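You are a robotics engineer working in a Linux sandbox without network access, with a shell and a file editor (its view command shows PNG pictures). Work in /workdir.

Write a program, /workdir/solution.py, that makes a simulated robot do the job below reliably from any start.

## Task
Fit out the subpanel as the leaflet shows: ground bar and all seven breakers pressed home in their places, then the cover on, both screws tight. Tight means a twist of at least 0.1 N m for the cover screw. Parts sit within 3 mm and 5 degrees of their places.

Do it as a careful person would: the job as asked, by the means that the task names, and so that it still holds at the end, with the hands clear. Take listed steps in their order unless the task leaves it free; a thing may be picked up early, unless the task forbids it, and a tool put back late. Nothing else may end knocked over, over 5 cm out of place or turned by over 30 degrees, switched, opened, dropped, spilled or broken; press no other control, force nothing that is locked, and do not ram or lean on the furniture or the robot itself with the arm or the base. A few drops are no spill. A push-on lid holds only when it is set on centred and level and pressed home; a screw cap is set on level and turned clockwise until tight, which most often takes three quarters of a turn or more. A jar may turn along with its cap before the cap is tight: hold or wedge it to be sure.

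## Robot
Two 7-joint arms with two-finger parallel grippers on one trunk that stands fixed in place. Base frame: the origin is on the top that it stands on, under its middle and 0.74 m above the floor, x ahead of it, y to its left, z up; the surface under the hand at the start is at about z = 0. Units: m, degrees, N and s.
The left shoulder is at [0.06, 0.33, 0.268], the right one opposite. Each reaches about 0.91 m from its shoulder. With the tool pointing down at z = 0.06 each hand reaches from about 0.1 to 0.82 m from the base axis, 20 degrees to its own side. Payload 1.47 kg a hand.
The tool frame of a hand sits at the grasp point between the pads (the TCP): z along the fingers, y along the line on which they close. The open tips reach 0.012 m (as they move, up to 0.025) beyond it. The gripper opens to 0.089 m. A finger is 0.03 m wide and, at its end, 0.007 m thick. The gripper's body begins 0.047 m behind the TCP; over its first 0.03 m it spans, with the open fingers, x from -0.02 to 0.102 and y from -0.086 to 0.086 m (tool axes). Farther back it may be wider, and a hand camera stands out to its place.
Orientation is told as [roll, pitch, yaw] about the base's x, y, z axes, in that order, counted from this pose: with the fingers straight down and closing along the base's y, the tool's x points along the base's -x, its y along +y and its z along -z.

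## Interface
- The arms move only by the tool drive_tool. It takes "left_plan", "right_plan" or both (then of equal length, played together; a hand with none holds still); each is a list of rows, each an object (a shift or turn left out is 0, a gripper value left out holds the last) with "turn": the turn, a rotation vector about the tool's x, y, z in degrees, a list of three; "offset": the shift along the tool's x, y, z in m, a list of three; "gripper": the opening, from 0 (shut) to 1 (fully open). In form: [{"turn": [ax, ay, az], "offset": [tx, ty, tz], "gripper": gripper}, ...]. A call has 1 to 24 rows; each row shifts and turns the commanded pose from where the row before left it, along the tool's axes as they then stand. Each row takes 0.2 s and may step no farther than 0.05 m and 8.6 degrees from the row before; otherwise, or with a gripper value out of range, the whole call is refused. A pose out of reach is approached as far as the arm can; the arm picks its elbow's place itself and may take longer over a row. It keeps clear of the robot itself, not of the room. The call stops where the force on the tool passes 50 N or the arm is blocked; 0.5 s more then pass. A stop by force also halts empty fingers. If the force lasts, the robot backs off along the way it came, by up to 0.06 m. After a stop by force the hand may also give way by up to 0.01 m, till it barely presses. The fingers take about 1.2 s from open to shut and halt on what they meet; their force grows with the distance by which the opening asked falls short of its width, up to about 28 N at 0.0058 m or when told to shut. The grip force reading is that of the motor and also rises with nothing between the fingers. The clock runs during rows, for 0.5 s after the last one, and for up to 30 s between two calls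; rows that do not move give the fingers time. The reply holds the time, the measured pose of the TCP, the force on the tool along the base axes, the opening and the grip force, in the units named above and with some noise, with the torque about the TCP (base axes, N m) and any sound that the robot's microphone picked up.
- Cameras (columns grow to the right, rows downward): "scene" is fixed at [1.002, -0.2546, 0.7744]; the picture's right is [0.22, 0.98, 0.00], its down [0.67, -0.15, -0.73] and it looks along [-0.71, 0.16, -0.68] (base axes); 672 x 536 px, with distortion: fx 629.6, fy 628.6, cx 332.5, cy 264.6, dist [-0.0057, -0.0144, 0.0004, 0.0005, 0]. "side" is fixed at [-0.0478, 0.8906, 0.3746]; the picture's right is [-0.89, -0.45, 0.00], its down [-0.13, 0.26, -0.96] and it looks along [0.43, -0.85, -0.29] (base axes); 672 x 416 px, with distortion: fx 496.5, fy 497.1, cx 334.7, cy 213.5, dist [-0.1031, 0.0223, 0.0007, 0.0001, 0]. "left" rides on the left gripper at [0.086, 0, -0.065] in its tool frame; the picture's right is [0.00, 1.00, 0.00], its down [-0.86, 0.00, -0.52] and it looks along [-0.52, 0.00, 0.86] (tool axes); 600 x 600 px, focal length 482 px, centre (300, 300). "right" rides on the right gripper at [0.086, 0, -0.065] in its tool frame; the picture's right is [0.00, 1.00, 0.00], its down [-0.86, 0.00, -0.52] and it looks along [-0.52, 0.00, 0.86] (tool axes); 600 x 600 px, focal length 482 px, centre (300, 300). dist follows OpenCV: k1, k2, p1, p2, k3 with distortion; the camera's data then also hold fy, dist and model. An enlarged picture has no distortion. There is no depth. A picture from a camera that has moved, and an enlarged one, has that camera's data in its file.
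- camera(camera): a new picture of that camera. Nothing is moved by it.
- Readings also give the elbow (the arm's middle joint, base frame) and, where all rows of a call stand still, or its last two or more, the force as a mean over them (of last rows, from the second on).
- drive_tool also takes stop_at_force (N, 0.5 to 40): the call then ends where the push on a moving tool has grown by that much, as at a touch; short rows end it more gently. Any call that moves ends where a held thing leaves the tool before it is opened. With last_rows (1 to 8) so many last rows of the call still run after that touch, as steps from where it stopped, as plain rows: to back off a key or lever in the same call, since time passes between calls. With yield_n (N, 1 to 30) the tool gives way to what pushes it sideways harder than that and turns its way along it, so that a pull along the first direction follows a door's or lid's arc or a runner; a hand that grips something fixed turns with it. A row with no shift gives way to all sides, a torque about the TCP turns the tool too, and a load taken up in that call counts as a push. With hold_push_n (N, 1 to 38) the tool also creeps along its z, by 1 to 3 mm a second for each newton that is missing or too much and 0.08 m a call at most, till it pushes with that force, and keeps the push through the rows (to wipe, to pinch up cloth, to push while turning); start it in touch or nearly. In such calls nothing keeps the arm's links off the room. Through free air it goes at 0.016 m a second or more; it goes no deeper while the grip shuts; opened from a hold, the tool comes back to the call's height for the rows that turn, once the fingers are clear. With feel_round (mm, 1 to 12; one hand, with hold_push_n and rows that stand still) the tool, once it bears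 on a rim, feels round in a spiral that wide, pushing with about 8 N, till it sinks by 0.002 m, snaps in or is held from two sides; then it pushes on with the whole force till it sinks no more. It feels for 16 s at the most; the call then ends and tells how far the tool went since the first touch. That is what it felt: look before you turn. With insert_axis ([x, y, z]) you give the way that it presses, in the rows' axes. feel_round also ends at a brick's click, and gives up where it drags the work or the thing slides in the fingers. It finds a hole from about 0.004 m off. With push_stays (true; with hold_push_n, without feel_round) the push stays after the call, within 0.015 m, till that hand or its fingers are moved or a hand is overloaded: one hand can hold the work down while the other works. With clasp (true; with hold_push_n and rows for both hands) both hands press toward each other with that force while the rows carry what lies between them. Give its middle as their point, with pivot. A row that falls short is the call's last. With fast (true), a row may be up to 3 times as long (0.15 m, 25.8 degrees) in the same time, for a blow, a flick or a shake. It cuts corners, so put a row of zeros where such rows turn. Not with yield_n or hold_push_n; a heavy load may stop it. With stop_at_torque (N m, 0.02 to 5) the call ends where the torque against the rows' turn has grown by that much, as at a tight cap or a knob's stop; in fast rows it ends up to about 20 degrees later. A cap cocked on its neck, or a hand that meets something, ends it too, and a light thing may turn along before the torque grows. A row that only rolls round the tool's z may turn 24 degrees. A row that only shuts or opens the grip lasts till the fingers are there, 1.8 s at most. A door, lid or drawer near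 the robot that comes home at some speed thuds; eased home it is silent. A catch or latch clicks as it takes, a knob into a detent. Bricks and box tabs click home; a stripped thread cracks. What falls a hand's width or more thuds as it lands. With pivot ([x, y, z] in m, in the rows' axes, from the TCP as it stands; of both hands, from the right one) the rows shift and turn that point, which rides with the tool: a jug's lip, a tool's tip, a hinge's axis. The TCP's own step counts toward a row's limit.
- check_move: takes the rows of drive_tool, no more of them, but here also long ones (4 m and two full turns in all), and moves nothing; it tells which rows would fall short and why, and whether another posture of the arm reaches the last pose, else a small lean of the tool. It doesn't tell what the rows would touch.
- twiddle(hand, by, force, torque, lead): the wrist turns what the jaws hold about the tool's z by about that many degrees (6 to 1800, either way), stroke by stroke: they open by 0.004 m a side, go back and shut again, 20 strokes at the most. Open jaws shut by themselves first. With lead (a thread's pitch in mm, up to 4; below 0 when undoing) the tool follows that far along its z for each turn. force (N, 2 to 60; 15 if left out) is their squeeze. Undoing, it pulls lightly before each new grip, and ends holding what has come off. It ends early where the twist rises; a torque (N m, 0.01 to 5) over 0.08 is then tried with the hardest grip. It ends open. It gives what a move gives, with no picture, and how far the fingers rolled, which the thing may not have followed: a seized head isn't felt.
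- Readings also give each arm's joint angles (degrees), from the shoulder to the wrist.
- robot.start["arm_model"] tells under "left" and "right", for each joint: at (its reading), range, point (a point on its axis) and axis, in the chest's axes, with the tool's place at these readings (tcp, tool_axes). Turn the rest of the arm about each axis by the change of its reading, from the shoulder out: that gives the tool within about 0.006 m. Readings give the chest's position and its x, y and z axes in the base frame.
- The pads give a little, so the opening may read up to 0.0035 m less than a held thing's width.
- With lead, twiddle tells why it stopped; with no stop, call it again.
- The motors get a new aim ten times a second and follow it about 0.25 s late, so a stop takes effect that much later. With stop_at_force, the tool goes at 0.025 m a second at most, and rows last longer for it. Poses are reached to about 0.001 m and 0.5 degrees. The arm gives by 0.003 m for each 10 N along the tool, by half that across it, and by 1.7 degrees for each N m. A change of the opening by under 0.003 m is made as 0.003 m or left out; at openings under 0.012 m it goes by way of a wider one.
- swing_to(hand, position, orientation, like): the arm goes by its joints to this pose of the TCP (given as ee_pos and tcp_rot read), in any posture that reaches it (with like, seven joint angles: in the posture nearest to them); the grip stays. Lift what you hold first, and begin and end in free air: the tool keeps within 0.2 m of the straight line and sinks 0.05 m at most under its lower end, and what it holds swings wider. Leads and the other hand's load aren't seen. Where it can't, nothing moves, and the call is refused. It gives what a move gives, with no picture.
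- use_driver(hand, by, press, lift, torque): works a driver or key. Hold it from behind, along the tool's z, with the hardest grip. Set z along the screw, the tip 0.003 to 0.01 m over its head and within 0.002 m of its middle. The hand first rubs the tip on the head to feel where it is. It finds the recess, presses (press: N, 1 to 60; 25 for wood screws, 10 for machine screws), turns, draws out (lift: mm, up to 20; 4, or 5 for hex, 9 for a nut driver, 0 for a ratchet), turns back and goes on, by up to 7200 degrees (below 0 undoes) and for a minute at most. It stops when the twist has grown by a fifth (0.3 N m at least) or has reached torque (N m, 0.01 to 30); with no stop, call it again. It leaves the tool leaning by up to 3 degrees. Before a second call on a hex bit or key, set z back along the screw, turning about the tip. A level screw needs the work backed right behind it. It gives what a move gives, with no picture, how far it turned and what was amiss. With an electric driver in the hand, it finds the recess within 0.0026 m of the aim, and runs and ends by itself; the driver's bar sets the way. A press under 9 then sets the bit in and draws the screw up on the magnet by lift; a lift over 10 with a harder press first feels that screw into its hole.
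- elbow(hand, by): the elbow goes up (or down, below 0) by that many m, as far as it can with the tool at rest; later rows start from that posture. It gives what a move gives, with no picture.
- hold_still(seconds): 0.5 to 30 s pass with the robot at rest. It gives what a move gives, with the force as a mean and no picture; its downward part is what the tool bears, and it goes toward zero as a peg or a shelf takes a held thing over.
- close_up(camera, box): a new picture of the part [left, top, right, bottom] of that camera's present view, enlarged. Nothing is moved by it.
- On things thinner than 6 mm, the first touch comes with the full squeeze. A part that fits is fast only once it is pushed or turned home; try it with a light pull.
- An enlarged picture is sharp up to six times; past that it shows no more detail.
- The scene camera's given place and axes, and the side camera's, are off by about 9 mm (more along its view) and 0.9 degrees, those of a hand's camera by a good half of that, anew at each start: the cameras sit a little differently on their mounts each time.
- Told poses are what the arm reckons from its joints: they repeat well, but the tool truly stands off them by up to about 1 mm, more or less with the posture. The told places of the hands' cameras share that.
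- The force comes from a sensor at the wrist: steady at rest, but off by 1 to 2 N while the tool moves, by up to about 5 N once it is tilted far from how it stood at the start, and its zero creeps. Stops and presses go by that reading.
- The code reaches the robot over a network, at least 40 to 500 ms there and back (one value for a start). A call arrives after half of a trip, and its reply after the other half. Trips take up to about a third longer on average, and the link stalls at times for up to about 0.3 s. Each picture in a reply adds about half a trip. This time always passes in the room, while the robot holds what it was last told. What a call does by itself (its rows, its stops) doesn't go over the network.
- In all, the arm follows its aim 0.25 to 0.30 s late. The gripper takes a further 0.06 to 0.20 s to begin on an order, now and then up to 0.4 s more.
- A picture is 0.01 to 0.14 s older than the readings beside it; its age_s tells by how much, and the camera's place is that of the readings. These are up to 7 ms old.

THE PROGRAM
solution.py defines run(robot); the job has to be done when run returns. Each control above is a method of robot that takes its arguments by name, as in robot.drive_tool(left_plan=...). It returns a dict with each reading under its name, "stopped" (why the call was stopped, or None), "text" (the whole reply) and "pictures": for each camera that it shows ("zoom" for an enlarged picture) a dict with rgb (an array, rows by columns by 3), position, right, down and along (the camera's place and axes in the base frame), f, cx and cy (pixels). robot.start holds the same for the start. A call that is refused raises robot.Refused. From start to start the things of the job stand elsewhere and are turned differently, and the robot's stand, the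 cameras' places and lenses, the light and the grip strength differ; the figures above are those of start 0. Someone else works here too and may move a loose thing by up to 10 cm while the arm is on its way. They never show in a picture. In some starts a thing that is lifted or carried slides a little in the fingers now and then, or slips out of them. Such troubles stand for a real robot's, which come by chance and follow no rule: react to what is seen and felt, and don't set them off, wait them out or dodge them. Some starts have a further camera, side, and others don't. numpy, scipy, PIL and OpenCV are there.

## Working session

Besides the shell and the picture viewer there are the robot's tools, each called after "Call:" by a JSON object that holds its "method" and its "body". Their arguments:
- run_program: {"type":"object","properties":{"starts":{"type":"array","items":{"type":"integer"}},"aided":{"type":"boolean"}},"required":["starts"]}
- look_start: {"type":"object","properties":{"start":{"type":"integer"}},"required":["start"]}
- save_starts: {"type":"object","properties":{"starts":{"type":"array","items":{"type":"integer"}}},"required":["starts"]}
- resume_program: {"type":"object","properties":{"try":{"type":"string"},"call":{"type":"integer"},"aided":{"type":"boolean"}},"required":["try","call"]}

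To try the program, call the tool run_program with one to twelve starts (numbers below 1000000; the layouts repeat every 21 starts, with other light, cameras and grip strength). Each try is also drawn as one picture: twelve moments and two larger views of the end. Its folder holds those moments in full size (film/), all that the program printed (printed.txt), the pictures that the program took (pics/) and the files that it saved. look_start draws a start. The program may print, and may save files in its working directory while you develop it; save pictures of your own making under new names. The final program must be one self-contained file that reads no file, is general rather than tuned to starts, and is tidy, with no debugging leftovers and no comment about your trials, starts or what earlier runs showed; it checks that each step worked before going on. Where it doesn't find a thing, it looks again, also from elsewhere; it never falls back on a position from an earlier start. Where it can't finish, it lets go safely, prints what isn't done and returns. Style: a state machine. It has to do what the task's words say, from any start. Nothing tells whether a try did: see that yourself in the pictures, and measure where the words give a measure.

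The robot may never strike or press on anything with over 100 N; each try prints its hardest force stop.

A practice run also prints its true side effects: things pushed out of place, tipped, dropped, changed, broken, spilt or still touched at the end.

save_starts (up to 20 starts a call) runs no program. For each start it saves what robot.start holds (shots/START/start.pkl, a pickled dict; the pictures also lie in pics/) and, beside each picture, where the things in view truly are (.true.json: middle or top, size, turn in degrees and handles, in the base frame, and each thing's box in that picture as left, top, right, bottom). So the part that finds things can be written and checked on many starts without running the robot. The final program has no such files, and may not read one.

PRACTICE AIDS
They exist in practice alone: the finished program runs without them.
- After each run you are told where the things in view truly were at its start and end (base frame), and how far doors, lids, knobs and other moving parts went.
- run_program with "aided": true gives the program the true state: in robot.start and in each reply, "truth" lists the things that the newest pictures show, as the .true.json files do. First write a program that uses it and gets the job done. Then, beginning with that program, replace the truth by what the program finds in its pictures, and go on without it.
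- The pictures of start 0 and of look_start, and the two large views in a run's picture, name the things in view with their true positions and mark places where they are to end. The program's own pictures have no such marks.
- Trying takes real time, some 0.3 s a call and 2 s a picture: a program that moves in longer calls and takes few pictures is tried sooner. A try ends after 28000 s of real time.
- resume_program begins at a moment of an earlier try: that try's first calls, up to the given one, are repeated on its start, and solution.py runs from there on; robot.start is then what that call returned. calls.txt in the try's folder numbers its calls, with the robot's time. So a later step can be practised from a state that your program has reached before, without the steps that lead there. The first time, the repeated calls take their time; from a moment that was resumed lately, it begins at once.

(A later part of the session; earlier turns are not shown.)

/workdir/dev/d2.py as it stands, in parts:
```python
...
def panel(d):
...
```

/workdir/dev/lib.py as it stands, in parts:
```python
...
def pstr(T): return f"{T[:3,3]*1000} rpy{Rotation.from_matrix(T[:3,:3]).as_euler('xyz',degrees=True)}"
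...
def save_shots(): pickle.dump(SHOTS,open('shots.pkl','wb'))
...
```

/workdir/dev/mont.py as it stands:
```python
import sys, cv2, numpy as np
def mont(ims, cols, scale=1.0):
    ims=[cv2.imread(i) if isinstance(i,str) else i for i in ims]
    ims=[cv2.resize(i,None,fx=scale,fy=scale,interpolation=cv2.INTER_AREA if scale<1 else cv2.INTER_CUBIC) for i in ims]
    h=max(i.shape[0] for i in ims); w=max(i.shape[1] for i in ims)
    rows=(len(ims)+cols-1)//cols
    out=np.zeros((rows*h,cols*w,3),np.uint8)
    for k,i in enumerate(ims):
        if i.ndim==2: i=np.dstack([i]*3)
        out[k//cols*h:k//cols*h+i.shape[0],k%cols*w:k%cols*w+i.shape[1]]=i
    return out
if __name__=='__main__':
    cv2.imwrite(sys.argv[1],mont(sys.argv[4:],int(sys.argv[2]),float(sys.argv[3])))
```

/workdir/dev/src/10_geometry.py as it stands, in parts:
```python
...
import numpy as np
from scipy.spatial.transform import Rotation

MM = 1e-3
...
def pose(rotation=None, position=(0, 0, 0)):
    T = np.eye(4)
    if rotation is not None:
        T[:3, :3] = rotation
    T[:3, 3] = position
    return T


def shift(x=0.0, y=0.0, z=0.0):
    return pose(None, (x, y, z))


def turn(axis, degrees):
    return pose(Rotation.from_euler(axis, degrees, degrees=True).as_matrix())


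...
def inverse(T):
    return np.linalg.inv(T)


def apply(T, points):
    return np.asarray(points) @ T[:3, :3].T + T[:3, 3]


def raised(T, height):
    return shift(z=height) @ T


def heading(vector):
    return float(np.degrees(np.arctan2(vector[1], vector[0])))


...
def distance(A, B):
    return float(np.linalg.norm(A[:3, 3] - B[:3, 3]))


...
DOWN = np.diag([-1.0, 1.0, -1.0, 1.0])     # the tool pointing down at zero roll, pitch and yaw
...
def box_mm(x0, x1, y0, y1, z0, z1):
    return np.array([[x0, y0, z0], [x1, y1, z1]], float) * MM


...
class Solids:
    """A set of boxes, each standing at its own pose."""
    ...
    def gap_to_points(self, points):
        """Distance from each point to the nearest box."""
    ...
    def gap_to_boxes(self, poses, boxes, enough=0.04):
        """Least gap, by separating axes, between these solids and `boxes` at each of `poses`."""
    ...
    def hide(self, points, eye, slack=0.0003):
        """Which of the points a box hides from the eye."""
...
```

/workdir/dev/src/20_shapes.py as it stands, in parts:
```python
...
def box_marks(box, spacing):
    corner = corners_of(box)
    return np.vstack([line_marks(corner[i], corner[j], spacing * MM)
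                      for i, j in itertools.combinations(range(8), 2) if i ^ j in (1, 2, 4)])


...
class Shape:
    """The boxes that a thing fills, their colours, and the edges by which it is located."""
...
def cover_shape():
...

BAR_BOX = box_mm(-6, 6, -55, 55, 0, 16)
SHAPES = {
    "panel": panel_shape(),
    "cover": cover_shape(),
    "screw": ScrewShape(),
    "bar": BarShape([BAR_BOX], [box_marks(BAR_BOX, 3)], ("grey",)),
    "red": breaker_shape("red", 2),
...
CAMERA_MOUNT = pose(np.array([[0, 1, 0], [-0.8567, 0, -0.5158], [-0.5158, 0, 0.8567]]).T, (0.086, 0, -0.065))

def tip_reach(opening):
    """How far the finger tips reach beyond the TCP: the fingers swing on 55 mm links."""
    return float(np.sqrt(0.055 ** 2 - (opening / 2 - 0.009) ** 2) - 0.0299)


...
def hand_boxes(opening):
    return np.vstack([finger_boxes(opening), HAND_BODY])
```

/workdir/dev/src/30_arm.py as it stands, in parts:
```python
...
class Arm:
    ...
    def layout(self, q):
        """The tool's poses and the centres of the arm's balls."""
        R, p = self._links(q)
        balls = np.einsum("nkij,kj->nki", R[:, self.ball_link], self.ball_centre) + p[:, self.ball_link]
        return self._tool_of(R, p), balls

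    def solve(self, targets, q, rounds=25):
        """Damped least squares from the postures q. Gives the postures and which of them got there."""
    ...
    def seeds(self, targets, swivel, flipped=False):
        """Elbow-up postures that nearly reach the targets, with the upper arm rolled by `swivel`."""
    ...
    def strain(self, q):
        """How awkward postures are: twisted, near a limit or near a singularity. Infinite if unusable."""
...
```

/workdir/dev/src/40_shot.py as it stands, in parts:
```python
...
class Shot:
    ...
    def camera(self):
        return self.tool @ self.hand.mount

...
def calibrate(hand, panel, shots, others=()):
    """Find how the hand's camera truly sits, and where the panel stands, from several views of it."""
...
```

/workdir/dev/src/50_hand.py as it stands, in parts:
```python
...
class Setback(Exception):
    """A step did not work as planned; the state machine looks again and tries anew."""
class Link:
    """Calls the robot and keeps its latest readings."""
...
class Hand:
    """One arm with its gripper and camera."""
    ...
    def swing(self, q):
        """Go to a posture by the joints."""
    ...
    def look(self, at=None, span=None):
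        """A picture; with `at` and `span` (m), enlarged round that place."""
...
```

View /workdir/v/a.png

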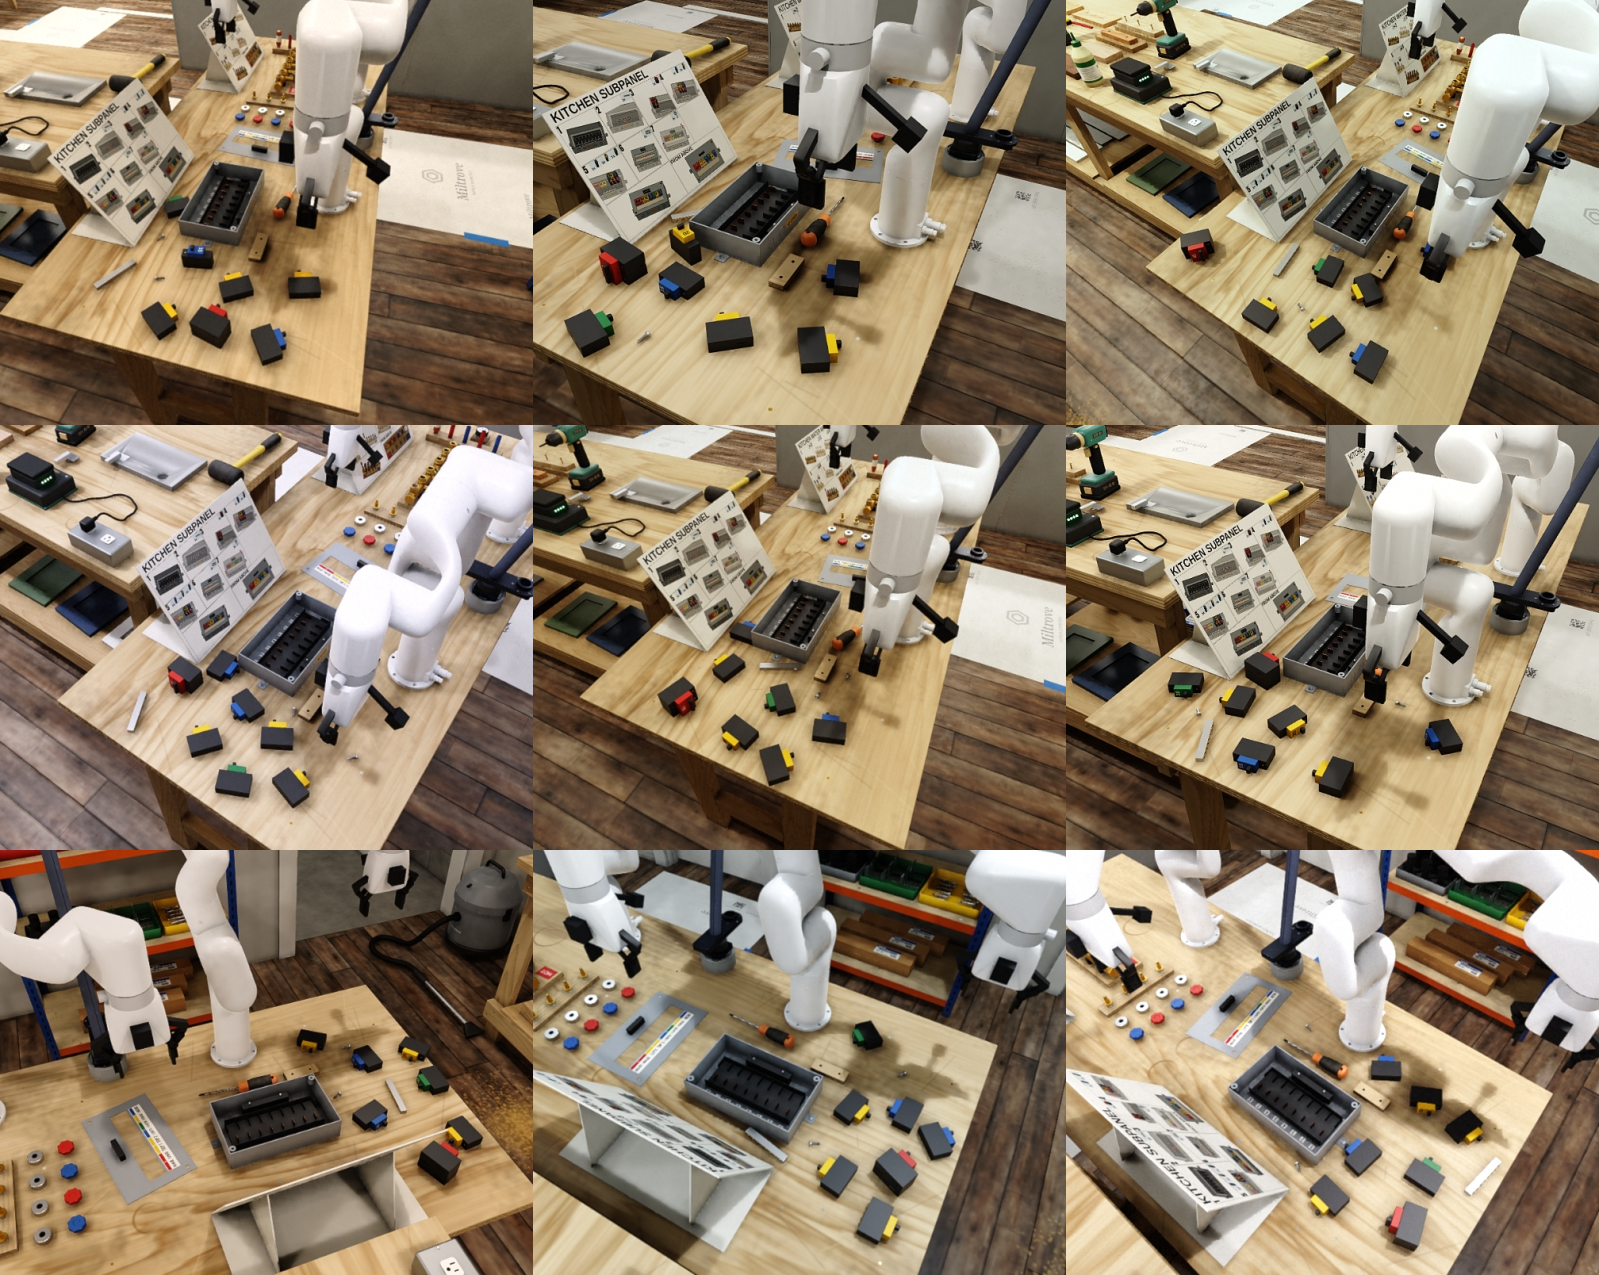

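```bash
cd /workdir; ls dev dev/src runs; python3 - <<'E'
import json,glob
seen={}
for f in glob.glob('shots/*/pics/*.true.json'):
    n=int(f.split('/')[1]); d=json.load(open(f)); d=d if isinstance(d,list) else d['things']
    dy={0:0,3:0,7:0,11:0,12:0,14:0,10:.1,13:.1,19:.2,1:.3,16:.3,20:.3,2:.4,6:.4,8:.4,9:.4}.get(n%21,.5)
    for t in d:
        if any(k in t['name'] for k in('breaker','cover','ground bar','subpanel','screw block')): continue
        c=t['centre']; seen[(t['name'],c[0],round(c[1]-dy,2))]=(t['size'],t['foot_top_z'])
for k,v in sorted(seen.items(),key=lambda a:a[0][2]): print(k,v)
E
```

```text
dev:
__pycache__
ba.py
base.py
d1.py
d2.py
d3.py
dims.py
lib.py
mont.py
show.py
src
state3.pkl
t_bar_cover.py
t_screw_hand.py
tri.py

dev/src:
10_geometry.py
20_shapes.py
30_arm.py
40_shot.py
50_hand.py

runs:
003_start0
004_start0
005_start0
006_start0
007_start14
008_start3
009_start3
010_start3
('bonnet nut', 0.38, -0.61) ([0.036, 0.036, 0.015], [0.0, 0.015])
('bonnet nut', 0.45, -0.61) ([0.036, 0.036, 0.015], [0.0, 0.015])
('red handwheel', 0.38, -0.54) ([0.036, 0.036, 0.02], [0.0, 0.02])
('blue handwheel', 0.45, -0.54) ([0.036, 0.036, 0.02], [0.0, 0.02])
('blue handwheel', 0.31, -0.54) ([0.036, 0.036, 0.02], [0.0, 0.02])
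('red handwheel', 0.24, -0.54) ([0.036, 0.036, 0.02], [0.0, 0.02])
('blue handwheel', 0.4, -0.54) ([0.036, 0.036, 0.02], [0.0, 0.02])
('red handwheel', 0.33, -0.54) ([0.036, 0.036, 0.02], [0.0, 0.02])
('blue handwheel', 0.26, -0.54) ([0.036, 0.036, 0.02], [0.0, 0.02])
('rubber mallet', 0.81, -0.52) ([0.319, 0.101, 0.058], [0.14, 0.198])
('charger plug', 0.935, 0.04) ([0.028, 0.051, 0.03], [0.194, 0.224])
```

```bash
cd /workdir; python3 - <<'E'
p='dev/src/20_shapes.py'; s=open(p).read()
s=s.replace('''BAR_BOX = box_mm''','''LEAFLET_LEAN = 29.8      # degrees from upright; its frame lies in its face, z up the face and x into it


def leaflet_shape():
    board = box_mm(0, 4, -210, 210, 0, 304)
    return Shape([board, box_mm(0, 60, -210, 210, 0, 290)], [box_marks(box_mm(0, 0.1, -210, 210, 0, 304), 8)],
                 ("grey", None))


BAR_BOX = box_mm''',1)
s=s.replace('''    "cover": cover_shape(),
''','''    "leaflet": leaflet_shape(),
    "cover": cover_shape(),
''',1)
open(p,'w').write(s)
E
cat > dev/src/45_world.py <<'E'
# ------------------------------------------------------------------------------------------------
# What is known of the bench
# ------------------------------------------------------------------------------------------------

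class Thing:
    def __init__(self, kind, T):
        self.kind, self.shape, self.T = kind, SHAPES[kind], T

    @property
    def middle(self):
        return apply(self.T, self.shape.middle)

    @property
    def solid(self):
        return self.T, self.shape.boxes


def column(radius, low, high):
    """Three boxes that enclose an upright cylinder (mm)."""
    return np.array([box_mm(-a * radius, a * radius, -b * radius, b * radius, low, high)
                     for a, b in ((1, 0.5), (0.5, 1), (0.87, 0.87))])


BENCH = (np.eye(4), [box_mm(-400, 1100, -1400, 1400, -100, 0)])
TRUNK = [(np.eye(4), np.vstack([column(50, 0, 75), [box_mm(-110, 85, -30, 30, 70, 125)]])),
         (shift(z=0.1) @ turn("y", -12), column(26, 0, 900))]
ARM_BASE = np.vstack([column(64, 0, 15), column(52, 0, 190), column(80, 190, 340),
                      [box_mm(-105, 0, -35, 35, 0, 75)]])


class World:
    def __init__(self, shoulders):
        self.robot = TRUNK + [(shift(*shoulder[:2]), ARM_BASE) for shoulder in shoulders]
        self.panel = None
        self.leaflet = None
        self.loose = []
        self.fitted = []
        self.clutter = []

    def things(self):
        return [thing for thing in (self.panel, self.leaflet) if thing] + self.fitted + self.loose

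    def blockers(self, without=None):
        """What may stand between a camera and the bench."""
        return self.robot + [thing.solid for thing in self.things() if thing is not without]

    def keep_out(self):
        """Space that belongs to the neighbouring work, or that has not been looked at yet."""
        if self.leaflet is None:
            return [box_mm(0, 1100, -1400, 1400, 0, 150), box_mm(470, 1100, -1400, 1400, 0, 270)]
        y = self.panel.middle[1] / MM
        return [box_mm(730, 1100, -1400, y + 280, 0, 250), box_mm(130, 730, -1400, y - 530, 0, 150),
                box_mm(500, 730, -1400, y - 480, 0, 270)]

    def obstacles(self, without=None):
        return [BENCH, (np.eye(4), self.keep_out() + self.clutter)] + self.blockers(without)


E
cat > dev/src/55_mover.py <<'E'
# ------------------------------------------------------------------------------------------------
# Free postures, and ways between them
# ------------------------------------------------------------------------------------------------

MARGIN = 0.03       # the gap kept from everything on the way


class Mover(Hand):
    """A hand that plans its own way past what stands on the bench and past its partner."""

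    def __init__(self, link, name):
        super().__init__(link, name)
        self.world = self.partner = None
        self.load = self.grasp = None       # the thing held, and the tool's pose in its frame

    def links(self, q=None):
        centres, radius = self.arm.layout((self.q if q is None else q)[None])[1][0], self.arm.ball_radius
        return np.eye(4), np.stack([centres - 0.9 * radius[:, None], centres + 0.9 * radius[:, None]], 1)

    def body(self):
        held = [(self.tool @ inverse(self.grasp), self.load.shape.boxes)] if self.load else []
        return [self.links(), (self.tool, hand_boxes(self.opening)), *held]

    def clearance(self, q, room, opening=None, carried=None):
        """The least gap of each posture; `carried` is the shape of a load and the grasp on it."""
        T, balls = self.arm.layout(q)
        radius, boxes = self.arm.ball_radius, hand_boxes(self.opening if opening is None else opening)
        own = np.einsum("nki,nij->nkj", balls[:, :6] - T[:, None, :3, 3], T[:, :3, :3])
        gaps = [room.gap_to_boxes(T, boxes), room.gap_to_points(balls[:, 3:]) - radius[3:],
                Solids([(np.eye(4), boxes[:-1])]).gap_to_points(own) - radius[:6] + 0.01]
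        if carried:
            gaps.append(room.gap_to_boxes(T @ inverse(carried[1]), carried[0].boxes))
        return np.hstack(gaps).min(1)

    def postures(self, targets, room, gap, opening=None, carried=None, swivels=(0, 0.7, -0.7, 1.4, -1.4)):
        """For each target the easiest posture that keeps this gap, and its cost (infinite if none)."""
        targets = np.asarray(targets)
        every = np.tile(targets, (len(swivels), 1, 1))
        q, reached = self.arm.solve(every, np.vstack([self.arm.seeds(targets, swivel) for swivel in swivels]))
        cost = np.where(reached, self.arm.strain(q) + 0.08 * np.linalg.norm(q - self.q, axis=1), np.inf)
        usable = np.isfinite(cost)
        if usable.any():
            gaps = self.clearance(q[usable], room, opening, carried)
            cost[usable] += np.where(gaps < gap, np.inf, 20 * np.maximum(MARGIN - gaps, 0))
        cost = cost.reshape(len(swivels), -1)
        best = cost.argmin(0), np.arange(len(targets))
        return q.reshape(len(swivels), -1, 7)[best], cost[best]

    def route(self, goal, room):
        """Postures to swing through: the shortest chain of free legs among some likely stops."""
        carried = self.load and (self.load.shape, self.grasp)
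        ends = np.array([self.q, goal])
        tools = self.arm.layout(ends)[0]
        end_gaps = self.clearance(ends, room, carried=carried)

        def free(a, b):
            q = np.linspace(a, b, int(np.abs(a - b).max() / 0.05) + 3)
            away = np.linalg.norm(self.arm.layout(q)[0][:, None, :3, 3] - tools[:, :3, 3], axis=2)
            needed = np.minimum(end_gaps - 0.3 * np.abs(end_gaps) - 0.002 + 0.2 * away, MARGIN).min(1)
            return (self.clearance(q, room, carried=carried) >= needed).all()

        if free(*ends):
            return [goal]
        drawn_back = [move for T in tools for back in (0.06, 0.15) for move in (T @ shift(z=-back), raised(T, back))]
        stops = self.arm.solve(np.array(drawn_back), np.repeat(ends, 4, axis=0))[0]
        dice = np.random.default_rng(0)
        blends = ends[0] + dice.random((60, 1)) * (ends[1] - ends[0]) + dice.normal(0, 0.35, (60, 7))
        stops = np.vstack([stops, np.clip(blends - (0, 0.4, 0, 0, 0, 0, 0), *(self.arm.limits.T * 0.95))])
        stops = stops[self.clearance(stops, room, carried=carried) > min(end_gaps.min(), MARGIN)]
        nodes = np.vstack([ends, stops])
        length = np.linalg.norm(nodes[:, None] - nodes, axis=2) + 0.5
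        checked = set()
        while len(checked) < 250:
            before = dijkstra(length, indices=0, return_predecessors=True)[1]
            if before[1] < 0:
                break
            chain = [1]
            while chain[0] != 0:
                chain.insert(0, before[chain[0]])
            for leg in zip(chain, chain[1:]):
                if leg not in checked:
                    checked.add(leg)
                    if not free(*nodes[list(leg)]):
                        length[leg] = 0
                        break
            else:
                return list(nodes[chain[1:]])
        return None

    def swing_along(self, goal):
        """One leg, cut into pieces that swing_to takes as straight enough."""
        path = np.linspace(self.q, goal, 13)
        points = self.arm.layout(path)[0][:, :3, 3]
        bow = np.linalg.norm(points - np.linspace(points[0], points[-1], 13), axis=1).max()
        if bow > 0.15 or min(points[0, 2], points[-1, 2]) - points[:, 2].min() > 0.035:
            self.swing_along(path[6])
            self.swing_along(goal)
        elif stopped := self.swing(goal):
            raise Setback(stopped)

    def travel(self, goal):
        """Go to a posture; the partner makes way if it has to."""
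        chain = self.route(goal, Solids(self.world.obstacles() + self.partner.body()))
        if chain is None and not self.partner.parked():
            self.partner.park()
            chain = self.route(goal, Solids(self.world.obstacles() + self.partner.body()))
        if chain is None:
            raise Setback(f"the {self.name} arm finds no free way")
        for stop in chain:
            self.swing_along(stop)

    @property
    def parking(self):
        side = np.sign(self.arm.shoulder[1])
        return shift(0.3, side * 0.52, 0.34) @ turn("z", 180 + side * 35) @ DOWN

    def parked(self):
        return distance(self.tool, self.parking) < 0.02

    def park(self):
        if not self.parked():
            goal = self.postures([self.parking], Solids(), 0.0)[0][0]
            chain = self.route(goal, Solids(self.world.obstacles() + self.partner.body()))
            if chain is None:
                raise Setback(f"the {self.name} arm finds no way to its parking place")
            for stop in chain:
                self.swing_along(stop)

    def viewpoint(self, target, away, slants, yaws=range(0, 360, 30)):
        """The best posture, and its cost, from which the camera looks at the target unhindered.

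        A slant is the camera's angle from the vertical; the first one listed is preferred.
        """
        choices = list(itertools.product(yaws, slants))
        cameras = np.array([shift(*target) @ turn("z", yaw) @ turn("y", CAMERA_LEAN - slant) @ DOWN
                            @ pose(CAMERA_MOUNT[:3, :3]) @ shift(z=-away) for yaw, slant in choices])
        q, cost = self.postures(cameras @ inverse(CAMERA_MOUNT), Solids(self.world.obstacles()), 0.6 * MARGIN)
        cost += [((slant - slants[0]) / 22) ** 2 for _, slant in choices]
        patch = target + 0.02 * np.array([(1, 0, 0), (-1, 0, 0), (0, 1, 0), (0, -1, 0)])
        blockers = Solids(self.world.blockers())
        cost += [2 * blockers.hide(patch, camera[:3, 3]).mean() for camera in cameras]
        return q[cost.argmin()], cost.min()


E
python3 - <<'E'
p='/workdir/dev/src/10_geometry.py'; s=open(p).read()
s=s.replace("from scipy.spatial","from scipy.sparse.csgraph import dijkstra\nfrom scipy.spatial",1); open(p,'w').write(s)
p='/workdir/dev/src/20_shapes.py'; s=open(p).read()
s=s.replace("\n\ndef tip_reach","CAMERA_LEAN = 31.05      # degrees between the camera's axis and the tool's\n\n\ndef tip_reach",1); open(p,'w').write(s)
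E
cat > solution.py <<'E'
import sys; sys.path.insert(0,'/workdir/dev')
from lib import *
import time
def run(robot):
    try: main(robot)
    finally: save_shots(); pickle.dump(dict(truth=TRUTH,start={k:v for k,v in robot.start.items()},tags=TAGS),open('extra.pkl','wb'))
TRUTH={}; TAGS=[]
def main(robot):
    link=Link(robot); L=Mover(link,'left'); R=Mover(link,'right'); W=World([L.arm.shoulder,R.arm.shoulder]); L.world=R.world=W; L.partner=R; R.partner=L
    def note(ts):
        for t in ts: TRUTH[(t['name'],*t['centre'])]=t
    _c=link.call
    def call(c,**a):
        r=_c(c,**a); note(r.get('truth',[])); return r
    link.call=call; note(robot.start['truth'])
    def find(n): return [t for t in TRUTH.values() if t['name']==n]
    def view(target,away,slants,tag,hands=(L,R),zoom=None,**k):
        o=[(h.viewpoint(np.array(target,float),away,slants,**k),h) for h in hands]; (q,c),h=min(o,key=lambda a:a[0][1])
        if not np.isfinite(c): print('no view',tag,target); return None
        try: h.travel(q)
        except Setback as e: print(tag,target,e); return None
        TAGS.append((tag,tuple(target))); return h.look(*([] if zoom is None else [np.array(target),zoom]))
    b=find('screw block') ; py=b[0]['centre'][1]-.128 if b else round(find('subpanel leaflet')[0]['centre'][1]+.06,1)-.06
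    W.panel=Thing('panel',shift(.345,py,0))
    for x,y in[(.17,-.36),(.5,-.36),(.5,-.12),(.17,-.12),(.17,.12),(.5,.12),(.5,.36),(.17,.36)]: view((x,py+y,0),.45,(0,15,-15,31,45),'survey')
    l=find('subpanel leaflet')[0]; W.leaflet=Thing('leaflet',shift(*l['centre'][:2])@turn('z',l['yaw']+90)@shift(x=-.0965)@turn('y',LEAFLET_LEAN))
    print('survey t',link.readings['time_s'])
    for h in(R,L):
        if np.linalg.norm(W.panel.middle[:2]-h.arm.shoulder[:2])>.66: continue
        az=heading(W.panel.middle-h.arm.shoulder); shots=[]
        for tg,d,yaw,sl in [((0,0,0),.40,180,0),((0,-.07,0),.36,200,-10),((-.015,.06,0),.34,180,25),((0,0,0),.36,90,-5),((0,0,0),.34,-100,35)]:
            s=view(apply(W.panel.T,tg),d,(sl,sl+12,sl-12,sl+24),'calib',(h,),yaws=[az+yaw+a for a in(0,15,-15)])
            if s: shots.append(s)
        P,sh=calibrate(h,W.panel.T,shots); print(h.name,len(shots),pstr(P),round(sh,2),pstr(inverse(CAMERA_MOUNT)@h.mount)); h.calibrated=True
    ts=[t for t in TRUTH.values() if any(k in t['name'] for k in('breaker','cover','ground bar'))]
    for t in sorted(ts,key=lambda t:t['centre'][1]):
        c=np.array(t['centre']); c[:2]+=np.random.default_rng(1).normal(0,.004,2)
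        view(c,.36 if t['name']=='steel cover' else .17 if 'screw' in t['name'] else .23,(0,15,-15,31,45),t['name'],[h for h in(L,R) if h.calibrated])
    L.park(); R.park(); print('t',link.readings['time_s'],'cpu',time.process_time())
E
```

```text
(no output)
```

Call:
{"method": "run_program", "body": {"starts": [0,15,16], "aided": true}}

```text
start 0: the program ran to its end; ended at 83 s after 60 calls; force stops 0; side effects: none; picture: runs/011_start0/film.png
truly, at the start (base frame, m): steel cover middle [0.38, -0.362, 0.011], turned -92.0 degrees; red double breaker middle [0.446, 0.112, 0.027], turned -174.0 degrees; yellow breaker middle [0.346, 0.17, 0.013], turned -94.0 degrees; yellow breaker middle [0.121, 0.165, 0.013], turned 101.0 degrees; blue breaker middle [0.097, -0.103, 0.013], turned 48.0 degrees; green breaker middle [0.222, 0.183, 0.013], turned -159.0 degrees; yellow breaker middle [0.221, 0.288, 0.035], turned -74.0 degrees; blue breaker middle [0.213, 0.381, 0.013], turned -139.0 degrees; ground bar middle [0.342, 0.304, 0.006], turned 69.0 degrees; cover screw middle [0.475, 0.036, 0.004], turned -5.0 degrees; cover screw middle [0.261, 0.107, 0.004], turned 39.0 degrees; subpanel leaflet middle [0.6, -0.035, 0.133], turned -91.0 degrees; subpanel screwdriver middle [0.215, -0.126, 0.015], turned -76.0 degrees; screw block middle [0.208, 0.068, 0.007], turned -90.0 degrees
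truly, at the end (base frame, m): steel cover middle [0.38, -0.362, 0.011], turned -92.0 degrees; red double breaker middle [0.446, 0.112, 0.027], turned -174.0 degrees; yellow breaker middle [0.346, 0.17, 0.013], turned -94.0 degrees; yellow breaker middle [0.121, 0.165, 0.013], turned 101.0 degrees; blue breaker middle [0.097, -0.103, 0.013], turned 48.0 degrees; green breaker middle [0.222, 0.183, 0.013], turned -159.0 degrees; yellow breaker middle [0.221, 0.288, 0.035], turned -74.0 degrees; blue breaker middle [0.213, 0.381, 0.013], turned -139.0 degrees; ground bar middle [0.342, 0.304, 0.006], turned 69.0 degrees; cover screw middle [0.475, 0.036, 0.004], turned -5.0 degrees; cover screw middle [0.261, 0.107, 0.004], turned 39.0 degrees; blue handwheel middle [0.31, -0.537, 0.01], turned -90.0 degrees; red handwheel middle [0.24, -0.537, 0.01], turned -90.0 degrees; red handwheel middle [0.38, -0.537, 0.01], turned -90.0 degrees; bonnet nut middle [0.31, -0.607, 0.008], turned -90.0 degrees; bonnet nut middle [0.24, -0.607, 0.008], turned -90.0 degrees
survey (0.17, 0.06, 0) swing_to was refused: it found no way there; nothing moved
survey (0.17, 0.3, 0) swing_to was refused: it found no way there; nothing moved
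survey t 18.0
right 5 [344.46 -59.66   0.03] rpy[ 0.01 -0.01 -0.03] 0.97 [ 3.2   1.99 -1.4 ] rpy[0.5  0.21 0.46]
calib [ 0.34 -0.06  0.  ] swing_to was refused: it found no way there; nothing moved
left 4 [345.2  -59.53  -0.08] rpy[0.01 0.   0.1 ] 0.97 [ 2.04 -0.24  2.72] rpy[0.16 0.38 0.08]
cover screw [0.48 0.04 0.  ] swing_to was refused: it found no way there; nothing moved
t 83.1 cpu 3.836404368

start 15: the program crashed; ended at 0 s after 0 calls; force stops 0; side effects: none; picture: runs/011_start15/film.png
truly, at the start (base frame, m): steel cover middle [0.272, 0.132, 0.011], turned -10.0 degrees; red double breaker middle [0.644, 0.8, 0.027], turned 168.0 degrees; yellow breaker middle [0.384, 0.843, 0.013], turned 8.0 degrees; yellow breaker middle [0.214, 0.668, 0.013], turned 151.0 degrees; blue breaker middle [0.129, 0.808, 0.013], turned 98.0 degrees; green breaker middle [0.326, 0.665, 0.013], turned 105.0 degrees; yellow breaker middle [0.243, 0.804, 0.013], turned 77.0 degrees; blue breaker middle [0.113, 0.459, 0.013], turned 104.0 degrees; ground bar middle [0.432, 0.692, 0.006], turned -84.0 degrees; cover screw middle [0.322, 0.782, 0.004], turned 41.0 degrees; red handwheel middle [0.38, -0.037, 0.01], turned -90.0 degrees; blue handwheel middle [0.45, -0.037, 0.01], turned -90.0 degrees; blue handwheel middle [0.31, -0.037, 0.01], turned -90.0 degrees; red handwheel middle [0.24, -0.037, 0.01], turned -90.0 degrees; bonnet nut middle [0.38, -0.107, 0.008], turned -90.0 degrees; bonnet nut middle [0.45, -0.107, 0.008], turned -90.0 degrees
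truly, at the end (base frame, m): steel cover middle [0.272, 0.132, 0.011], turned -10.0 degrees; red double breaker middle [0.644, 0.8, 0.027], turned 168.0 degrees; yellow breaker middle [0.384, 0.843, 0.013], turned 8.0 degrees; yellow breaker middle [0.214, 0.668, 0.013], turned 151.0 degrees; blue breaker middle [0.129, 0.808, 0.013], turned 98.0 degrees; green breaker middle [0.326, 0.665, 0.013], turned 105.0 degrees; yellow breaker middle [0.243, 0.804, 0.013], turned 77.0 degrees; blue breaker middle [0.113, 0.459, 0.013], turned 104.0 degrees; ground bar middle [0.432, 0.692, 0.006], turned -84.0 degrees; cover screw middle [0.322, 0.782, 0.004], turned 41.0 degrees; red handwheel middle [0.38, -0.037, 0.01], turned -90.0 degrees; blue handwheel middle [0.45, -0.037, 0.01], turned -90.0 degrees; blue handwheel middle [0.31, -0.037, 0.01], turned -90.0 degrees; red handwheel middle [0.24, -0.037, 0.01], turned -90.0 degrees; bonnet nut middle [0.38, -0.107, 0.008], turned -90.0 degrees; bonnet nut middle [0.45, -0.107, 0.008], turned -90.0 degrees
Traceback (most recent call last):
  File "solution.py", line 5, in run
    try: main(robot)
         ~~~~^^^^^^^
  File "solution.py", line 23, in main
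    b=find('screw block') ; py=b[0]['centre'][1]-.128 if b else round(find('subpanel leaflet')[0]['centre'][1]+.06,1)-.06
                                                                      ~~~~~~~~~~~~~~~~~~~~~~~~^^^
IndexError: list index out of range

start 16: the program ran to its end; ended at 103 s after 64 calls; force stops 0; side effects: none; picture: runs/011_start16/film.png
truly, at the start (base frame, m): steel cover middle [0.368, -0.087, 0.011], turned 4.0 degrees; red double breaker middle [0.052, 0.439, 0.027], turned 71.0 degrees; yellow breaker middle [0.159, 0.53, 0.013], turned -19.0 degrees; yellow breaker middle [0.397, 0.512, 0.013], turned -156.0 degrees; blue breaker middle [0.283, 0.637, 0.013], turned -17.0 degrees; green breaker middle [0.294, 0.516, 0.013], turned -166.0 degrees; yellow breaker middle [0.07, 0.651, 0.013], turned -78.0 degrees; blue breaker middle [0.223, 0.41, 0.013], turned -29.0 degrees; ground bar middle [0.526, 0.622, 0.006], turned 149.0 degrees; cover screw middle [0.408, 0.33, 0.004], turned 175.0 degrees; cover screw middle [0.145, 0.238, 0.004], turned 159.0 degrees; subpanel leaflet middle [0.574, 0.24, 0.133], turned -90.0 degrees; subpanel screwdriver middle [0.159, 0.099, 0.015], turned -83.0 degrees; blue handwheel middle [0.4, -0.237, 0.01], turned -90.0 degrees; red handwheel middle [0.33, -0.237, 0.01], turned -90.0 degrees; blue handwheel middle [0.26, -0.237, 0.01], turned -90.0 degrees
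truly, at the end (base frame, m): steel cover middle [0.368, -0.087, 0.011], turned 4.0 degrees; red double breaker middle [0.052, 0.439, 0.027], turned 71.0 degrees; yellow breaker middle [0.159, 0.53, 0.013], turned -19.0 degrees; yellow breaker middle [0.397, 0.512, 0.013], turned -156.0 degrees; blue breaker middle [0.283, 0.637, 0.013], turned -17.0 degrees; green breaker middle [0.294, 0.516, 0.013], turned -166.0 degrees; yellow breaker middle [0.07, 0.651, 0.013], turned -78.0 degrees; blue breaker middle [0.223, 0.41, 0.013], turned -29.0 degrees; ground bar middle [0.526, 0.622, 0.006], turned 149.0 degrees; cover screw middle [0.408, 0.33, 0.004], turned 175.0 degrees; cover screw middle [0.145, 0.238, 0.004], turned 159.0 degrees; water manifold middle [0.281, -0.64, 0.039], turned -90.0 degrees; valve cartridge middle [0.325, -0.382, 0.028], turned -90.0 degrees; valve cartridge middle [0.265, -0.382, 0.028], turned -90.0 degrees; valve cartridge middle [0.385, -0.382, 0.028], turned -90.0 degrees; valve cartridge middle [0.205, -0.382, 0.028], turned -90.0 degrees
survey t 21.2
right 5 [341.95 241.03   0.29] rpy[-0.02 -0.   -0.04] 0.22 [-2.87 -2.88  1.97] rpy[-0.16  1.    0.62]
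calib [0.34 0.24 0.  ] swing_to was refused: it found no way there; nothing moved
left 4 [340.46 240.67  -0.61] rpy[-0.02 -0.01 -1.29] 0.21 [4.87 6.34 0.52] rpy[ 0.81 -0.12  1.01]
no view cover screw [0.15 0.24 0.  ]
yellow breaker [0.4  0.52 0.01] swing_to was refused: it found no way there; nothing moved
green breaker [0.3  0.52 0.01] swing_to was refused: it found no way there; nothing moved
t 102.8 cpu 4.968568399
```

```bash
cd /workdir; ls runs
```

```text
003_start0
004_start0
005_start0
006_start0
007_start14
008_start3
009_start3
010_start3
011_start0
011_start15
011_start16
```

```bash
cd /workdir; python3 - <<'E'
p='dev/lib.py'; s=open(p).read()
s+='''
_swing=Hand.swing
def _sw(self,q):
    q0=self.q
    try: r=_swing(self,q)
    except Setback:
        path=np.linspace(q0,q,13); pts=self.arm.layout(path)[0][:,:3,3]
        print('REFUSED',self.name,np.degrees(q0).round(),'->',np.degrees(q).round(),'from',pts[0],'to',pts[-1],'bow',np.linalg.norm(pts-np.linspace(pts[0],pts[-1],13),axis=1).max().round(2),'zmin',pts[:,2].min().round(3)); raise
    if np.abs(self.q-q).max()>.25 or np.abs(q0-q).max()>2.4: print('swing',self.name,np.degrees(q-q0).round(),'off',np.degrees(self.q-q).round())
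    return r
Hand.swing=_sw
'''
open(p,'w').write(s)
p='solution.py'; s=open(p).read()
s=s.replace("""    b=find('screw block') ; py=b[0]['centre'][1]-.128 if b else round(find('subpanel leaflet')[0]['centre'][1]+.06,1)-.06
    W.panel=Thing('panel',shift(.345,py,0))
""","""    import os; n=int(os.getcwd().split('start')[-1])%21
    py=-.06+{0:0,3:0,7:0,11:0,12:0,14:0,10:.1,13:.1,19:.2,1:.3,16:.3,20:.3,2:.4,6:.4,8:.4,9:.4}.get(n,.5)
    W.panel=Thing('panel',shift(.345,py,0))
""")
s=s.replace("    print('survey t'","    W.panel.T=shift(find('screw block')[0]['centre'][0]+.137,py,0); print(pstr(W.panel.T))\n    print('survey t'")
open(p,'w').write(s)
E
```

```text
(no output)
```

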